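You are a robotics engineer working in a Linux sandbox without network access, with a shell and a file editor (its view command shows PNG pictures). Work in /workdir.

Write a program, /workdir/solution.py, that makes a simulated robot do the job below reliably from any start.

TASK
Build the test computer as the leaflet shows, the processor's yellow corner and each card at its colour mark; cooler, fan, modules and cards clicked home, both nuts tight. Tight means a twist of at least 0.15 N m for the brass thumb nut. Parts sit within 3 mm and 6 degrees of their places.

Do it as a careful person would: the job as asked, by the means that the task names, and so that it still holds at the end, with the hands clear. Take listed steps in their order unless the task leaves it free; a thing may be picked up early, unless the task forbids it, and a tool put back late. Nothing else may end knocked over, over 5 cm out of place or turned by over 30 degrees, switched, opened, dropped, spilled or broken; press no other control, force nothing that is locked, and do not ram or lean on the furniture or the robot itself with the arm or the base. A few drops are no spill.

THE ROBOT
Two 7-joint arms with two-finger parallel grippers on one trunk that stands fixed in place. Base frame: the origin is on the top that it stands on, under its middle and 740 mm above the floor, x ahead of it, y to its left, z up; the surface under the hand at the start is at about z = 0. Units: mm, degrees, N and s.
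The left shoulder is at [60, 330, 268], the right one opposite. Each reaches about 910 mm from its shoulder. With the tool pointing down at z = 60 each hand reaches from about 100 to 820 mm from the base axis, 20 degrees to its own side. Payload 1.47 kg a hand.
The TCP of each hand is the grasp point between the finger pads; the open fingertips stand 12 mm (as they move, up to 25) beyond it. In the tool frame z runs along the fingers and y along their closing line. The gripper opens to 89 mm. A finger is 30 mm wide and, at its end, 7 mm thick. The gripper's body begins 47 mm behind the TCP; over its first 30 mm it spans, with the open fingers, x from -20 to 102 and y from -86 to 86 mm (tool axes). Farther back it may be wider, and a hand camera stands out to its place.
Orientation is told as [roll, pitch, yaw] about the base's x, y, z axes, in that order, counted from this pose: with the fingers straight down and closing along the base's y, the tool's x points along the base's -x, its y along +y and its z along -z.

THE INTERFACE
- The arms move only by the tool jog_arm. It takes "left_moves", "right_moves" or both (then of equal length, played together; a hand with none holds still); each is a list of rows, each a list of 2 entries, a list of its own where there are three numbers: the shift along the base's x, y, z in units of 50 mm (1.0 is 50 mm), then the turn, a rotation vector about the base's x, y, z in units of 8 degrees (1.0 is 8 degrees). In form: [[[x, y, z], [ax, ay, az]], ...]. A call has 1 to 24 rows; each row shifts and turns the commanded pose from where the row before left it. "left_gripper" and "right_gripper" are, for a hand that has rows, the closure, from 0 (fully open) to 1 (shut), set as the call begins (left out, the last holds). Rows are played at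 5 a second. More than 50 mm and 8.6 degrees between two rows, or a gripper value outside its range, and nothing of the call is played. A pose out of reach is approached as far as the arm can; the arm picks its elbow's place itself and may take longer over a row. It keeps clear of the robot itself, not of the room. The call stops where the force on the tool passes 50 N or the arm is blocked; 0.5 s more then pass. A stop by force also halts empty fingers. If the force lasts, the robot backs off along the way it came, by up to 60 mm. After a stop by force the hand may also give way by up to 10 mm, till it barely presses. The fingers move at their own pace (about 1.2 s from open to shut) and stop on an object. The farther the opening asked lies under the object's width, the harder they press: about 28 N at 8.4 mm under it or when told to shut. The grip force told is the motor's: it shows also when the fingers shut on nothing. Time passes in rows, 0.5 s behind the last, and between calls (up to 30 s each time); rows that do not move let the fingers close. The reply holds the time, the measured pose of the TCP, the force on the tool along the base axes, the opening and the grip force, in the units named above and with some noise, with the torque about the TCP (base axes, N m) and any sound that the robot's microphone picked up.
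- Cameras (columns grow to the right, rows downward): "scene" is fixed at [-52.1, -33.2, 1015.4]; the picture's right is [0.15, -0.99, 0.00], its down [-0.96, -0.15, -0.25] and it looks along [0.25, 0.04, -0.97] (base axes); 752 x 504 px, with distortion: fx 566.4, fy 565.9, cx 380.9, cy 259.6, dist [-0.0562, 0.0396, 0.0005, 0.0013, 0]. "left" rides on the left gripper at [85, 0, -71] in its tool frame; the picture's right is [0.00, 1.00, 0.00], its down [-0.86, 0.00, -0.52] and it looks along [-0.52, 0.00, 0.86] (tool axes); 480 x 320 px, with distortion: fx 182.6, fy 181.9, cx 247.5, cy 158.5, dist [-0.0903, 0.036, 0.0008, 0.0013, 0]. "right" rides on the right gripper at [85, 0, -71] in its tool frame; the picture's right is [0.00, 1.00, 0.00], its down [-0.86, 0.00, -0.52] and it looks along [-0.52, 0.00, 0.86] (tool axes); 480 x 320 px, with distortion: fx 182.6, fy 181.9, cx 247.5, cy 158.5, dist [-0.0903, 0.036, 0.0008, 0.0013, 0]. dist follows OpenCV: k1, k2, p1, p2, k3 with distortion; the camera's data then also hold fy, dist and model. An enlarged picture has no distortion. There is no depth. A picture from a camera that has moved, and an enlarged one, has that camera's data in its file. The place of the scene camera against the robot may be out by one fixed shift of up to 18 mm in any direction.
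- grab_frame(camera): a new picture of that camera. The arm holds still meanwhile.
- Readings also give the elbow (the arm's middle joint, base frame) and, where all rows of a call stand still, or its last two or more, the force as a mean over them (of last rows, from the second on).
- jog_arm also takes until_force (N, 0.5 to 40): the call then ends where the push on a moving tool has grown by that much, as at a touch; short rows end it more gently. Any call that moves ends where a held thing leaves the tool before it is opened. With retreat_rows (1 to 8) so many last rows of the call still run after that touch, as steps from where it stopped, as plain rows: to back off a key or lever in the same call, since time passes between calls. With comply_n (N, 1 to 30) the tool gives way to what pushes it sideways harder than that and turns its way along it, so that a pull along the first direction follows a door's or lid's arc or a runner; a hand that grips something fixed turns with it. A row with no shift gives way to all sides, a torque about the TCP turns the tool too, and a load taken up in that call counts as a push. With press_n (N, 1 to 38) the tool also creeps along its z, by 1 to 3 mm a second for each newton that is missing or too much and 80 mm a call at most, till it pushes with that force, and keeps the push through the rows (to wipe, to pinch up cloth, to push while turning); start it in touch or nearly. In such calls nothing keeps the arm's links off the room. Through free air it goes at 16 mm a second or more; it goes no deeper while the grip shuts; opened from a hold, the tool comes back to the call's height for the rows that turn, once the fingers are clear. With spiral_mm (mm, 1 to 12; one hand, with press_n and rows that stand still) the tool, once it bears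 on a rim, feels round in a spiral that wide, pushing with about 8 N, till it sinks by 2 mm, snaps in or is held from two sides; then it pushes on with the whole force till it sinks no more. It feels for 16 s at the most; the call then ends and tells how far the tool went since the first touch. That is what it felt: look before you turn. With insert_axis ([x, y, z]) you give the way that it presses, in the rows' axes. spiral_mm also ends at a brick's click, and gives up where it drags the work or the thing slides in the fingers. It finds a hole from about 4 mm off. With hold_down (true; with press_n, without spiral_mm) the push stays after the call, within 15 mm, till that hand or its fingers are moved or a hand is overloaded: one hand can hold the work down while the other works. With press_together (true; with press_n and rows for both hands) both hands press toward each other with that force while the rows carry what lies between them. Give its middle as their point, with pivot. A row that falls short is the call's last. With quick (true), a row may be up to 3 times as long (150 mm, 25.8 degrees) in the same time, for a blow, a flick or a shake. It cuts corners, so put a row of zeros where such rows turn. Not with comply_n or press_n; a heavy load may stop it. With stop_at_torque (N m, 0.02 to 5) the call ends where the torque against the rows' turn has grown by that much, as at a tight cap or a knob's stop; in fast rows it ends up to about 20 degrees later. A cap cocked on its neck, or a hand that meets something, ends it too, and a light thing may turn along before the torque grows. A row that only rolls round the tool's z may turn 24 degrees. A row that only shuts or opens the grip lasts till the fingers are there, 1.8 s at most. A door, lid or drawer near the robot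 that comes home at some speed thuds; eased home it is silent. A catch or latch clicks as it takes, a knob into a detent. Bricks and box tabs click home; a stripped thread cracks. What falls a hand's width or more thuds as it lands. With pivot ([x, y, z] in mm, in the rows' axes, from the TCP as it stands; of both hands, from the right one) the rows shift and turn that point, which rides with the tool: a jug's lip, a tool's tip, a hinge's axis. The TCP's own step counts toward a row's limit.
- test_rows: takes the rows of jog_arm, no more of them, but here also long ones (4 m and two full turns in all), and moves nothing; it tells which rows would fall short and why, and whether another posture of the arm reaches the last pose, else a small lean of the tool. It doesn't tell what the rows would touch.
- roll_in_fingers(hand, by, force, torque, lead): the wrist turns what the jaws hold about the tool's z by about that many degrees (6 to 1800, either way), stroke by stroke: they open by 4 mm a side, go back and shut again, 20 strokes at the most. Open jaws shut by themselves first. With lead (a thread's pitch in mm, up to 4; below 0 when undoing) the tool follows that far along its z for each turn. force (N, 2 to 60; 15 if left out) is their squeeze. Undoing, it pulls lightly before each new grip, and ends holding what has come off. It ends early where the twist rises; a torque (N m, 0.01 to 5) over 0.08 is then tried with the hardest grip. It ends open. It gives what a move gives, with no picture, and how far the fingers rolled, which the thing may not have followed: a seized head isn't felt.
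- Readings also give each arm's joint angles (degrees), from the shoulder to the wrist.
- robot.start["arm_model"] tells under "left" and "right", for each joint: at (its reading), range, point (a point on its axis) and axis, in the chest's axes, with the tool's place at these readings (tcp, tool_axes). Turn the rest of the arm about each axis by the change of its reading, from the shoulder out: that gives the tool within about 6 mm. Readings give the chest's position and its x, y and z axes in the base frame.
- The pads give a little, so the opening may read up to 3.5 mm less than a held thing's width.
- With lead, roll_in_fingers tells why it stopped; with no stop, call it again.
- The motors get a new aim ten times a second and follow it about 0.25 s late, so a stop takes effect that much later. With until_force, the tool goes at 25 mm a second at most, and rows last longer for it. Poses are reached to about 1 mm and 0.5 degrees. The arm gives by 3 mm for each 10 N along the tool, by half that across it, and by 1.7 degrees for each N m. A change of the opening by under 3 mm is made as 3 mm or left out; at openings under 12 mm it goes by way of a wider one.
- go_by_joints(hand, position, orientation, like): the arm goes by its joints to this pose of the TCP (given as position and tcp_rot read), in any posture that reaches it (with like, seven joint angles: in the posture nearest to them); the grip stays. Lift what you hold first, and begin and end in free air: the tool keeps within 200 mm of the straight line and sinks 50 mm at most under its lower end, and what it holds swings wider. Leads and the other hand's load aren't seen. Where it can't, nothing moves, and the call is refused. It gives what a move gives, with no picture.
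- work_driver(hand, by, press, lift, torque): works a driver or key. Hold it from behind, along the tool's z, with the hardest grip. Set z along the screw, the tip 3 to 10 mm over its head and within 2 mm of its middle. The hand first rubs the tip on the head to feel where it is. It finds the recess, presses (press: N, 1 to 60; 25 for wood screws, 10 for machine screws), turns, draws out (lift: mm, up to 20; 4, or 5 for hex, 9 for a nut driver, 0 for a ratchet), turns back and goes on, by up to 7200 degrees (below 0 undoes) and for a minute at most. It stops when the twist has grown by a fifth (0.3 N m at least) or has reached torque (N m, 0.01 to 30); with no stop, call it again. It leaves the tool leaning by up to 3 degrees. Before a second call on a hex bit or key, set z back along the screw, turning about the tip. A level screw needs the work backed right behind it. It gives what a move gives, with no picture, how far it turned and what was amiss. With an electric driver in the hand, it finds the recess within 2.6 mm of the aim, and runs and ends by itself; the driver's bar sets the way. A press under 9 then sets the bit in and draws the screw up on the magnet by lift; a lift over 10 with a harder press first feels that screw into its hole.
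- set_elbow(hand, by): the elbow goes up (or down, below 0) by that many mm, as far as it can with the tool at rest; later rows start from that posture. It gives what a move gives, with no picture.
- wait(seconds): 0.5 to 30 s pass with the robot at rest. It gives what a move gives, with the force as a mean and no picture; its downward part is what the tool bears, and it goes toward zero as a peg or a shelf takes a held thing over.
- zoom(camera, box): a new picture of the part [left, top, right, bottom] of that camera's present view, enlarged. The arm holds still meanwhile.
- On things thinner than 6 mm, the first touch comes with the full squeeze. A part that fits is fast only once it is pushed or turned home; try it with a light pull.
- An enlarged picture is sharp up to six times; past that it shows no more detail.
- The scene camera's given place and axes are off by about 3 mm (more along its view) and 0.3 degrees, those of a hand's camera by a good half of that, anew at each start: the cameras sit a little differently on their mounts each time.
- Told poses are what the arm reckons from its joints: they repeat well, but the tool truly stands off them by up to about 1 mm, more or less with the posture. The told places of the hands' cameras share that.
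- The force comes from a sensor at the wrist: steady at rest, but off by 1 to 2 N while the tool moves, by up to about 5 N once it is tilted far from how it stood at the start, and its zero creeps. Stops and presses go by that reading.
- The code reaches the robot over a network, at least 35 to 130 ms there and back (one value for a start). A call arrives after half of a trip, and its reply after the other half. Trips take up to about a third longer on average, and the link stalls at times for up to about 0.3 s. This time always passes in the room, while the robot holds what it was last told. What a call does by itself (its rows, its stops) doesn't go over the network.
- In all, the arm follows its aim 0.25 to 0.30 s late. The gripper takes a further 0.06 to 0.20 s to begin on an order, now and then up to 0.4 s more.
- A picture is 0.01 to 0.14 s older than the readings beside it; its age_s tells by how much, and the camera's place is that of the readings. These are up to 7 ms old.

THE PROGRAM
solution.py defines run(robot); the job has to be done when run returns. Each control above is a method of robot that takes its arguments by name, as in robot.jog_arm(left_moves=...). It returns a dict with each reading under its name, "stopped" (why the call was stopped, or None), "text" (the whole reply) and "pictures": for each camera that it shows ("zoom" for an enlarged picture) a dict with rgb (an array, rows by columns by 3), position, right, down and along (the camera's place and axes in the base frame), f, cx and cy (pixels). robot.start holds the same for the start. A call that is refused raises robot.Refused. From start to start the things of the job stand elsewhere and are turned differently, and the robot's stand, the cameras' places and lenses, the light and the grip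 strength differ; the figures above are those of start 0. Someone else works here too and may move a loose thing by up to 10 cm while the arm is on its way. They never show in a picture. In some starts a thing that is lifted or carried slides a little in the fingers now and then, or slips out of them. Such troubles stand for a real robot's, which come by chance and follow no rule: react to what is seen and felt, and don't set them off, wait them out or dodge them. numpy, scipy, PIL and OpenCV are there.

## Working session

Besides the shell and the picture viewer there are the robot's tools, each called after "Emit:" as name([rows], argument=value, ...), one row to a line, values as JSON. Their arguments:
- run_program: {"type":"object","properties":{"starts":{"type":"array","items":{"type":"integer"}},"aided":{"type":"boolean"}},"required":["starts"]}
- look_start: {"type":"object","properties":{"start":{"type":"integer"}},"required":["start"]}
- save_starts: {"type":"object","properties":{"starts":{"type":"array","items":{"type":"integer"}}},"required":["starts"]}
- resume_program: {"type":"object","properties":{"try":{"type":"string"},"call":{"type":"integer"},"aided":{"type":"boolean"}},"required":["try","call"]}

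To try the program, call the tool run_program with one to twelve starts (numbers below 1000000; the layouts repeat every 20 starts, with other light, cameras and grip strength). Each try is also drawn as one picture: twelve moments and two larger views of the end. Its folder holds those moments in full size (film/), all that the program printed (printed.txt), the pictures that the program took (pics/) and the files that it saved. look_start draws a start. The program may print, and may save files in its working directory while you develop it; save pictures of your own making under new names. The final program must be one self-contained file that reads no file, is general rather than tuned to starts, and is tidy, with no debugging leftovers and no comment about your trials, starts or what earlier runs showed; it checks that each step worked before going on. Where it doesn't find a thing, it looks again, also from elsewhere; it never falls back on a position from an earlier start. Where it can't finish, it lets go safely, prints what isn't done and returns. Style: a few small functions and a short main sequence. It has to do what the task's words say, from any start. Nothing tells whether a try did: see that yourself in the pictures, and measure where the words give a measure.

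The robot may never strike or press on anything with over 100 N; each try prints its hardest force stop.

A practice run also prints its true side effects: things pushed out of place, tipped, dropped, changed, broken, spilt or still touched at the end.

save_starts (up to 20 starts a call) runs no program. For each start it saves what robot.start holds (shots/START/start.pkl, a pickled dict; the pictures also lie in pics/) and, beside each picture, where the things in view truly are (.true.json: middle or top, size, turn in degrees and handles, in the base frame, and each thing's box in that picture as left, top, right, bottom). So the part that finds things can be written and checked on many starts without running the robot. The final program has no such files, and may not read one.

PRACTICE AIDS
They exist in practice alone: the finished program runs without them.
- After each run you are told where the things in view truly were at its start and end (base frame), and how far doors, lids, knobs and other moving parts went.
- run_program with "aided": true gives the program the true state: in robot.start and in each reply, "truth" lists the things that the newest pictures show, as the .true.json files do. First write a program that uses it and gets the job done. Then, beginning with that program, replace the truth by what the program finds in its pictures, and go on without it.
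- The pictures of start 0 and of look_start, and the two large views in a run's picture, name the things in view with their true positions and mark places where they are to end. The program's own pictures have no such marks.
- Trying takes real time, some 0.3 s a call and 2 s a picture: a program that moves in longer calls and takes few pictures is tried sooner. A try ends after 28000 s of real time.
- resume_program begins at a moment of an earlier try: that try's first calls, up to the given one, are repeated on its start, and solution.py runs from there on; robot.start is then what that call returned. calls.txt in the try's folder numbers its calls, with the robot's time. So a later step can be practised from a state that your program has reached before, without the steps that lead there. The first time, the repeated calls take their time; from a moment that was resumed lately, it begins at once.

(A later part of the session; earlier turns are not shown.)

```bash
cd /workdir; ls; ls runs | tail -20; wc -l src/*
```

```text
dev
pics
runs
shots
solution.py
src
start0
tools.py
v
050_start140
050_start141
050_start142
050_start144
050_start145
050_start150
050_start151
050_start159
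051_start160
051_start161
051_start162
051_start163
051_start164
051_start165
051_start166
051_start167
051_start168
051_start169
051_start170
051_start171
  114 src/a_geometry.py
  161 src/b_shapes.py
  140 src/c_arm.py
  221 src/d_vision.py
  258 src/e_motion.py
  170 src/f_room.py
  322 src/g_finding.py
  276 src/h_taking.py
  200 src/i_fitting.py
   73 src/j_main.py
 1935 total
```

```bash
cd /workdir; cat src/a_geometry.py src/b_shapes.py src/c_arm.py
```

```text
"""Builds the test computer in the leaflet's order. Lengths are in mm, angles in degrees."""
import itertools
from collections import namedtuple
from dataclasses import dataclass
from functools import cache
from operator import itemgetter

import cv2
import numpy as np
from scipy.linalg import eigh
from scipy.ndimage import gaussian_filter, gaussian_filter1d
from scipy.spatial.transform import Rotation


class Trouble(Exception):
    """A step did not work."""


# ---------------------------------------------------------------- geometry

def frame(place=(0, 0, 0), turn=(0, 0, 0)):
    """A 4x4 pose from a position and a rotation vector."""
    pose = np.eye(4)
    pose[:3, :3] = Rotation.from_rotvec(np.array(turn, float), degrees=True).as_matrix()
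    pose[:3, 3] = place
    return pose


def upright(x, y, z, yaw=0):
    return frame((x, y, z), (0, 0, yaw))


def raised(pose, height):
    return frame((0, 0, height)) @ pose


def backed(tool, distance):
    """The tool drawn back, as nearly upward as the plane of its pads allows."""
    return frame(distance * unit(UP - tool[2, 1] * tool[:3, 1])) @ tool


def apply(pose, points):
    return np.asarray(points, float) @ pose[:3, :3].T + pose[:3, 3]


def turn_between(start, end):
    return Rotation.from_matrix(end[:3, :3] @ start[:3, :3].T).as_rotvec(degrees=True)


def yaw_of(pose):
    return np.degrees(np.arctan2(pose[1, 0], pose[0, 0]))


def tilt_of(pose):
    return np.degrees(np.arccos(np.clip(pose[2, 2], -1, 1)))


def alike(first, second):
    return np.linalg.norm((first - second)[:3, 3]) < 12 and np.linalg.norm(turn_between(first, second)) < 25


def unit(vectors):
    return vectors / np.maximum(np.linalg.norm(vectors, axis=-1, keepdims=True), 1e-9)


def box(x, y, z):
    """A box from its three spans, as a row of middle and half sizes."""
    spans = np.array([x, y, z], float)
    return np.r_[spans.mean(1), np.abs(spans[:, 1] - spans[:, 0]) / 2]


def skin(boxes, step):
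    """Points spread over the faces of boxes."""
    points = []
    for row in boxes:
        axes = [np.linspace(-1, 1, int(np.ceil(2 * half / step)) + 1) for half in row[3:]]
        grid = np.stack(np.meshgrid(*axes), -1).reshape(-1, 3)
        points.append(row[:3] + row[3:] * grid[np.abs(grid).max(1) == 1])
    return np.concatenate(points)


def distance_to(solids, points):
    """Signed distance from each point to the nearest of solids, a list of (pose, boxes)."""
    nearest = np.full(points.shape[:-1], 1e3)
    for pose, boxes in solids:
        out = np.abs(apply(inv(pose), points)[..., None, :] - boxes[:, :3]) - boxes[:, 3:]
        distance = np.linalg.norm(np.maximum(out, 0), axis=-1) + np.minimum(out.max(-1), 0)
        nearest = np.minimum(nearest, distance.min(-1))
    return nearest


def near(solids, point, reach):
    """Those boxes of the solids that come within reach of the point."""
    kept = [(pose, boxes[(np.abs(apply(inv(pose), point) - boxes[:, :3]) - boxes[:, 3:]).max(1) < reach])
            for pose, boxes in solids]
    return [solid for solid in kept if len(solid[1])]


def hidden_by(solids, eye, points):
    """Which points the solids hide from an eye."""
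    hidden = np.zeros(len(points), bool)
    for pose, boxes in solids:
        origin = apply(inv(pose), eye) - boxes[:, :3]
        ray = (points - eye) @ pose[:3, :3]
        ray = np.where(np.abs(ray) < 1e-9, 1e-9, ray)[:, None]
        half = np.maximum(boxes[:, 3:] - 0.3, 0.05)
        ends = np.stack([(-half - origin) / ray, (half - origin) / ray])
        enter, leave = ends.min(0).max(-1), ends.max(0).min(-1)
        hidden |= ((enter < leave) & (enter < 1) & (enter > 0)).any(1)
    return hidden


inv, by_worth, random = np.linalg.inv, itemgetter(0), np.random.default_rng(0)
UP, DOWN = np.array([0., 0, 1]), frame(turn=(0, 180, 0))    # a direction, and the tool's pose as it points down


# ---------------------------------------------------------------- shapes

NO_FACE = np.zeros(3)


def edge(start, end, faces=(UP, NO_FACE), sign=0, pitch=3):
    """Samples of an edge: point, direction, the faces to its left and right, and +1 if the left one is brighter.

    An edge counts where just one of its two faces is turned to the camera, so one with a single face is a marking.
    """
    start, end = np.array(start, float), np.array(end, float)
    count = max(round(np.linalg.norm(end - start) / pitch), 2)
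    return np.array([[*point, *unit(end - start), *faces[0], *faces[1], sign]
                     for point in np.linspace(start, end, count + 2)[1:-1]])


def rectangle(x, y, half_x, half_y):
    return np.array([(-1, -1), (1, -1), (1, 1), (-1, 1)]) * (half_x, half_y) + (x, y)


def circle(x, y, radius, sides=12):
    angles = np.arange(sides) * 2 * np.pi / sides
    return np.c_[np.cos(angles), np.sin(angles)] * radius * (1 + 4.4 / sides ** 2) + (x, y)


def marking(corners, z, sign, pitch=3):
    """The border of a flat patch that is brighter (+1) or darker (-1) than what is round it."""
    return np.concatenate([edge((*a, z), (*b, z), sign=sign, pitch=pitch)
                           for a, b in zip(corners, np.roll(corners, -1, 0))])


def brows(corners, z, pitch=3):
    """The edges where the top of an upright prism meets its visible, darker sides."""
    return np.concatenate([edge((*a, z), (*b, z), (np.cross(unit(np.r_[b - a, 0]), UP), NO_FACE), 1, pitch)
                           for a, b in zip(corners, np.roll(corners, -1, 0))])


def outline(corners, low, high, sign=0, pitch=3, foot=True, top=True):
    """The silhouette of an upright prism: that of its top, and that of its sides and foot."""
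    following = np.roll(corners, -1, 0)
    sides = np.cross(unit(np.c_[following - corners, np.zeros(len(corners))]), UP)
    edges = []
    for k, (a, b) in enumerate(zip(corners, following)):
        if top:
            edges.append(edge((*a, high), (*b, high), (UP, sides[k]), sign, pitch))
        if foot:
            edges.append(edge((*a, low), (*b, low), (sides[k], -UP), sign, pitch))
            edges.append(edge((*a, low), (*a, high), (sides[k - 1], sides[k]), sign, pitch))
    return np.concatenate(edges)


def turned(edges, pose):
    return np.c_[apply(pose, edges[:, :3]), (edges[:, 3:12].reshape(-1, 3) @ pose[:3, :3].T).reshape(-1, 9), edges[:, 12]]


def underside(corners, z, sign=0):
    """A marking that shows from below."""
    return turned(marking(corners[::-1] * (1, -1), -z, sign), frame(turn=(180, 0, 0)))


def block(x, y, half_x, half_y, low, high):
    return box((x - half_x, x + half_x), (y - half_y, y + half_y), (low, high))


class Shape:
    def __init__(self, boxes, edges):
        self.boxes, self.edges = np.array(boxes), np.concatenate(edges)
        self.skin = skin(self.boxes, 8)
        self.hull = np.r_[self.skin, self.edges[:, :3]]
        self.middle = (self.skin.min(0) + self.skin.max(0)) / 2
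        self.radius = np.linalg.norm(self.skin - self.middle, axis=1).max()
        self.span = max(self.radius, 33)    # a closer picture shows more than the shape knows of


SOCKET, REGULATOR_SLOT = (55.8, 25.25), (121.95, 25.25)
MEMORY_SLOTS = (69.85, -61.9), (69.85, -85.95)
CARD_SLOTS = (-95.4, 15.25), (-54.72, 15.25), (-14.05, 15.25)
CARD_SEATS = [(x, 20.75, 90.5) for x, _ in CARD_SLOTS]
POSTS = (20.3, 25.25), (91.3, 25.25)
STUDS = (-120.6, 90.7), (23.5, 90.7)
MARKS = [rectangle(x, -39.85, 11.15, 8.13) for x, _ in CARD_SLOTS]

CHASSIS = Shape(
    [block(0, 0, 142, 105, 0, 8), block(0, -10, 138, 90, 8, 15), block(*SOCKET, 22.9, 22.9, 15, 24),
     block(*REGULATOR_SLOT, 4.3, 33.7, 15, 24.2), block(-48.5, 91.2, 79.4, 6.9, 90, 96.7)]
    + [block(*slot, 55.75, 4.2, 15, 23.1) for slot in MEMORY_SLOTS]
    + [block(x, 15.25, 4.65, 44, 15, 29) for x in np.linspace(-95.4, -14.05, 5)]
    + [block(*post, 5.5, 5.5, 15, 28.2) for post in POSTS]
    + [block(*np.add(SOCKET, 24.7 * side), *26.5 - 24.7 * abs(side), 15, 27) for side in np.r_[np.eye(2), -np.eye(2)]]
    + [block(*stud, half, half, 8, top) for stud in STUDS for half, top in ((7, 98.5), (2.2, 118))],
    [marking(mark, 14.92, 1, 4) for mark in MARKS]
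    + [marking(rectangle(-45.3, -91.8, 22.1, 3.6), 14.92, 1, 5),
       marking(np.array([(19.8, -10.7), (36.2, -10.7), (19.8, 5.7)]), 14.92, 1),
       marking(rectangle(*SOCKET, 18.05, 18.05), 24, -1, 4),
       outline(rectangle(-92.5, -69.9, 13.45, 13.45), 15, 16.3, 0, 6, False),
       outline(rectangle(0, -10, 138, 90), 8, 15, 0, 12, False), outline(rectangle(0, 0, 142, 105), 0, 7.7, 0, 12),
       outline(rectangle(*REGULATOR_SLOT, 4.3, 33.7), 15, 24.25, 0, 4, False),
       outline(rectangle(-48.5, 91.2, 79.4, 6.9), 90, 96.7, 0, 6, False)]
    + [outline(rectangle(*slot, 55.75, 4.17), 15, 23.1, 0, 5, False) for slot in MEMORY_SLOTS]
    + [outline(rectangle(*slot, 4.65, 44.05), 15, 29, 1, 5, False) for slot in CARD_SLOTS])
STUD = Shape([block(0, 0, 2, 2, -20, 0)],
             [outline(circle(0, 0, 2.95), -11, -2, 0, 1.5, top=False), marking(circle(0, 0, 2, 10), 0, 0)])


def tray(depth, rests):
    """A holder with its back wall and its rests, each given by middle, half sizes and height."""
    rests = [(0, depth - 2.7, 95, 1.7, 28)] + rests
    return Shape([block(0, 0, 95, depth, 0, 10)] + [block(*rest[:4], 10, rest[4]) for rest in rests],
                 [outline(rectangle(0, 0, 95, depth), 0, 10, 0, 6), outline(rectangle(*rests[0][:4]), 10, 28, 0, 8, False)]
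                 + [brows(rectangle(*rest[:4]), rest[4], 5) for rest in rests])


CHIP_HOLDER = tray(110, [(-60, -10, 17, 17, 20), (-45, 62, 22, 22, 21), (12, -10, 15, 15, 14), (70, 58, 3.9, 34, 17.5),
                         (-35, -66, 55.5, 3.9, 16), (-35, -98, 55.5, 3.9, 16)])
CARD_HOLDER = tray(100, [(x, -14, 4.8, 44.4, 21.6) for x in (-75, -30, 15)] + [(70, y, 13, 4, 19) for y in (-48, 42)])

PROCESSOR = Shape(
    [block(0, 0, 22.5, 22.5, 0, 2.6), block(0, 0, 13.7, 13.7, 2.6, 4.6)],
    [outline(np.array([(-22.5, -15.6), (-15.6, -22.5), (22.5, -22.5), (22.5, 22.5), (-22.5, 22.5)]), 0, 2.6, 0, 3, False),
     underside(rectangle(0, 0, 22.5, 22.5), 0),
     marking(rectangle(0, 0, 13.7, 13.7), 4.6, 1, 2.5), edge((-6.4, -22.5, 2.6), (-22.5, -6.4, 2.6), sign=1, pitch=1.5)])
COOLER = Shape(
    [block(0, 0, 25.8, 26, 0, 5), block(0, 0, 40.5, 5.75, 0, 3.4)] + [block(x, 0, 0.78, 26, 5, 30) for x in range(-25, 26, 5)]
    + [block(x, 0, 2.4, 2.4, -9, 7.6) for x in (-35.5, 35.5)]
    + [block(*pin, 1, 1, 30, 37) for pin in rectangle(0, 0, 20, 20)],
    [edge((x + 0.78 * k, -26 * k, 30), (x + 0.78 * k, 26 * k, 30), sign=1, pitch=12)
     for x in range(-25, 26, 5) for k in (-1, 1)]
    + [outline(rectangle(0, 0, 25.8, 26), 0, 30, 0, 4), outline(rectangle(0, 0, 40.5, 5.75), 0, 3.4, 0, 2)]
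    + [outline(circle(x, 0, 3.5, 8), 3.4, 7.6, 0, 3, False) for x in (-35.5, 35.5)])
FAN = Shape(
    [block(0, 0, 25, 25, 0, 12)],
    [outline(np.array([(-22, -25), (22, -25), (25, -22), (25, 22), (22, 25), (-22, 25), (-25, 22), (-25, -22)]),
             0, 12, -1), marking(circle(0, 0, 9.55, 20), 12.2, 1)])


def board(half, height, tongue, notch, foot, boxes, edges=()):
    """A circuit board that runs along y and hangs from its top edge, with a notched tongue between two y."""
    first, last = tongue
    corners = np.array([(half, 0), (-half, 0), (-half, -height), (first, -height), (first, -foot), (notch - 2, -foot),
                        (notch - 2, -height), (notch + 2, -height), (notch + 2, -foot), (last, -foot),
                        (last, -height), (half, -height)])
    lines = [edge((first, -height, 0.8 * side), (last, -height, 0.8 * side), (side * UP, NO_FACE)) for side in (-1, 1)]
    flat = np.concatenate([outline(corners, -0.8, 0.8, 0, 2), *lines])
    return Shape([block(0, 0, 0.8, half, -height, 0), box((-0.8, 0.8), tongue, (-foot, -height)), *boxes],
                 [turned(flat, frame(turn=np.full(3, 120 / 3 ** 0.5))), *edges])


REGULATOR = board(33, 37, (-30, 30), 15, 42, [block(-5, 0, 4.2, 30, -34, -17)])
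MEMORY = board(54, 26, (-52, 52), 0, 31, [block(0, 0, 1.8, 50, -24, -12)])
CARD = board(60, 62, (-45.5, 34.5), 15, 70,
             [block(5, 0, 4, 58, -60, -20), block(6.7, 60.7, 9, 0.5, -62, 6.5), block(6.7, 66.3, 9, 6, 5.5, 6.5)],
             [marking(rectangle(6.7, 66.3, 9, 6), 6.5, 0, 2), outline(rectangle(6.7, 60.7, 9, 0.5), -62, 5, top=False)])
BAR = Shape(
    [block(0, 0, 81, 7, 0, 8)],
    [outline(rectangle(0, 0, 81, 7), 0, 8, 0, 4)] + [marking(circle(x, 0, 3.75, 10), 8, 0) for x in (-72, 72)])
NUT = Shape(
    [block(0, 0, 10.4, 6, 5, 15), block(0, 0, 6, 10.4, 5, 15), block(0, 0, 4.9, 4.9, 0, 5)],
    [outline(circle(0, 0, 11.7, 24), 5.6, 14.6), outline(circle(0, 0, 7), 0, 4, top=False),
     marking(circle(0, 0, 3.25), 15, -1), underside(circle(0, 0, 3.25), 0, -1), underside(circle(0, 0, 7), 0)])


# ---------------------------------------------------------------- the robot's shape and reach

def fingertip(gap):
    """How far the fingertips stand beyond the TCP at this opening."""
    return np.sqrt(55 ** 2 - (gap / 2 - 9) ** 2) - 29.8


def hand_boxes(gap):
    tip, boxes = fingertip(gap), []
    for side in (-1, 1):
        for half_x, inner, outer, low, high in ((16, 0, 7, 0, 41), (9, 7, 14, 9, 50), (16, 0, 22, 41, 72),
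                                                (7, 22, 36, 52, 85), (7, 36, 50, 61, 95)):
            boxes.append(box((-half_x, half_x), side * (gap / 2 + np.array([inner, outer])), (tip - low, tip - high)))
    return np.array(boxes + [box((-27, 27), (-52, 52), (-47, -150)), box((-52, -27), (-18, 18), (-78, -130)),
                             box((70, 106), (-14, 14), (-62, -100)), box((27, 70), (-7, 7), (-90, -125))])


@cache
def hand_skin(gap, step=200):
    return skin(hand_boxes(gap), step)


def lowest(tool, gap):
    return apply(tool, hand_skin(round(gap)))[:, 2].min()


def finger_edges(side, gap=88.8):
    """The silhouette of an open finger as the hand's own camera sees it."""
    pad, tip = side * gap / 2, fingertip(gap)
    lines = (((16, pad + 7.4 * side, tip - 4), (16, pad + 7.4 * side, tip - 17)),
             ((15, pad + 3 * side, tip - 1), (15, pad + 6 * side, tip - 1)),
             ((-10, pad, tip - 1.6), (10, pad, tip - 1.6)), ((-14, pad, tip - 22), (-14, pad, tip - 6)))
    return np.concatenate([edge(*line, ((1, 0, 0), NO_FACE), side, 1) for line in lines])


FINGERS = Shape([block(0, 0, 1, 1, -1, 1)], [finger_edges(-1), finger_edges(1)])
# The back of a finger that holds a board, as it is seen from the tool's +y or -y.
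FINGER_BACKS = Shape([block(0, 0, 1, 1, -1, 1)], [
    edge((x0, 7.8 * side, z0), (x1, 7.8 * side, z1), ((0, side, 0), NO_FACE), 0, 1) for side in (-1, 1)
    for x0, z0, x1, z1 in ((-16, -12, -16, 21), (-12, 25.3, 12, 25.3), (16, 21, 16, -12))])


def rod(link, start, end, radius, count=2):
    return [(link, *point, radius) for point in np.linspace(start, end, count)]


# Balls (link, x, y, z, radius) that fill the right arm as it points straight up; the left is its mirror image.
ARM_BALLS = np.array(
    rod(0, (0, 0, 40), (0, 0, 200), 50, 4) + rod(0, (0, -5, 268), (0, 20, 268), 52)
    + rod(1, (0, 80, 268), (0, 70, 370), 55) + rod(1, (0, 30, 410), (0, 0, 470), 50)
    + rod(2, (10, 0, 510), (52, 0, 561), 50) + rod(3, (52, -70, 561), (-15, -70, 575), 56)
    + rod(3, (-25, -45, 640), (-25, 0, 730), 52, 3) + rod(4, (-25, 20, 810), (-25, 55, 900), 42)
    + rod(5, (-25, 0, 903), (-101, 0, 903), 46) + rod(5, (-101, 0, 950), (-101, 0, 1000), 44)
    + rod(6, (-101, -22, 1060), (-101, 22, 1060), 40) + rod(6, (-189, 0, 1069), (-150, 0, 1042), 22)
    + rod(6, (-101, -45, 1105), (-101, 45, 1105), 28, 3) + rod(6, (-101, -15, 1155), (-101, 15, 1155), 22))
POLE_BALLS = np.array(rod(0, (2, 0, 120), (-70, 0, 450), 20, 12) + rod(0, (-70, 0, 480), (-120, 0, 900), 45, 8))
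STAND = (np.eye(4), np.array([box((-112, 75), (-27, 27), (82, 106)), block(0, 0, 42, 42, 0, 82),
                              block(0, 0, 62, 35, 0, 10)]))
COLUMNS = [(upright(60, y, 0, yaw), np.array([block(0, 0, 60, 25, 0, 12), block(0, 0, 48, 20, 0, 300)]))
           for y in (-330, 330) for yaw in (0, 45, 90, 135)]


def ball_gaps(first, first_radii, second, second_radii):
    apart = np.linalg.norm(first[..., :, None, :] - second[..., None, :, :], axis=-1)
    return (apart - first_radii[:, None] - second_radii).min((-1, -2))


class Chain:
    """The kinematics of one arm, for many postures at once."""

    def __init__(self, start, side):
        model = start['arm_model'][side]
        self.mirror = 1 if side == 'right' else -1
        self.rest, self.limits = np.array(model['at']), np.array(model['range'])
        self.axes = unit(np.array(model['axis']))
        self.points = np.array(model['point']) + start['chest position']
        self.tcp = frame(np.array(model['tcp']) + start['chest position'])
        self.tcp[:3, :3] = np.array(model['tool_axes']).T
        self.owner, self.radii = ARM_BALLS[:, 0].astype(int), ARM_BALLS[:, 4]
        straight = ARM_BALLS[:, 1:4] * (1, self.mirror, 1) + (*self.points[0, :2], 0)
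        back = inv(self.links(np.zeros((1, 7)))[0])
        self.centres = np.array([(*apply(back[link], point), 1) for link, point in zip(self.owner, straight)])

    def links(self, joints):
        turns = (joints - self.rest)[..., None] * self.axes
        spins = Rotation.from_rotvec(turns.reshape(-1, 3), degrees=True).as_matrix().reshape(-1, 7, 3, 3)
        links = np.tile(np.eye(4), (len(joints), 7, 1, 1))
        links[..., :3, :3] = spins
        links[..., :3, 3] = self.points - np.einsum('nkij,kj->nki', spins, self.points)
        for k in range(1, 7):
            links[:, k] = links[:, k - 1] @ links[:, k]
        return links

    def tools(self, joints):
        return self.links(joints)[:, 6] @ self.tcp

    def balls(self, joints):
        return np.einsum('nkij,kj->nki', self.links(joints)[:, self.owner, :3], self.centres)

    def solve(self, goal, joints, rounds=30):
        """Takes each posture the shortest way to the goal; tells which got there."""
        joints = joints.copy()
        for _ in range(rounds):
            links = self.links(joints)
            tools = links[:, 6] @ self.tcp
            turn = Rotation.from_matrix(goal[:3, :3] @ tools[:, :3, :3].transpose(0, 2, 1)).as_rotvec()
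            error = np.c_[(goal[:3, 3] - tools[:, :3, 3]) / 300, turn]
            axes = np.einsum('nkij,kj->nki', links[..., :3, :3], self.axes)
            points = np.einsum('nkij,kj->nki', links[..., :3, :3], self.points) + links[..., :3, 3]
            slopes = np.concatenate([np.cross(axes, tools[:, None, :3, 3] - points) / 300, axes], -1)
            square = slopes.transpose(0, 2, 1) @ slopes + 3e-4 * np.eye(6)
            step = np.degrees(slopes @ np.linalg.solve(square, error[..., None]))[..., 0]
            joints += step * 25 / np.maximum(np.abs(step).max(1, keepdims=True), 25)
        return joints, np.abs(error).max(1) < 2e-3

    def postures(self, goal):
        """Elbow-up postures at the goal."""
        out = goal[:2, 3] - self.points[0, :2]
        bearing = np.degrees(np.arctan2(out[1], out[0]))
        seeds = []
        for swivel, lean in itertools.product(range(-75, 76, 15), (-30, 20)):
            spin = self.mirror * (bearing - yaw_of(goal @ DOWN))
            seeds.append([self.mirror * bearing - swivel, lean, swivel, 120, 0, 65, spin % 360 - 180])
        joints, reached = self.solve(goal, np.array(seeds, float))
        joints[:, 4::2] = (joints[:, 4::2] + 180) % 360 - 180
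        return joints[reached & (np.abs(joints[:, 2]) < 100) & (joints[:, 5] > 15)]

    def slack(self, joints):
        """Degrees left before any joint's end."""
        return np.minimum(joints - self.limits[:, 0], self.limits[:, 1] - joints).min(1)

    def own_clearance(self, balls):
        """How far the arm keeps from itself and from the camera's pole."""
        low, high, hand = self.owner <= 1, self.owner >= 4, self.owner == 6
        middle = (self.owner == 2) | (self.owner == 3)
        return np.min([ball_gaps(balls[:, high], self.radii[high], balls[:, low], self.radii[low]),
                       ball_gaps(balls[:, hand], self.radii[hand], balls[:, middle], self.radii[middle]),
                       ball_gaps(balls, self.radii, POLE_BALLS[:, 1:4], POLE_BALLS[:, 4])], 0)
```

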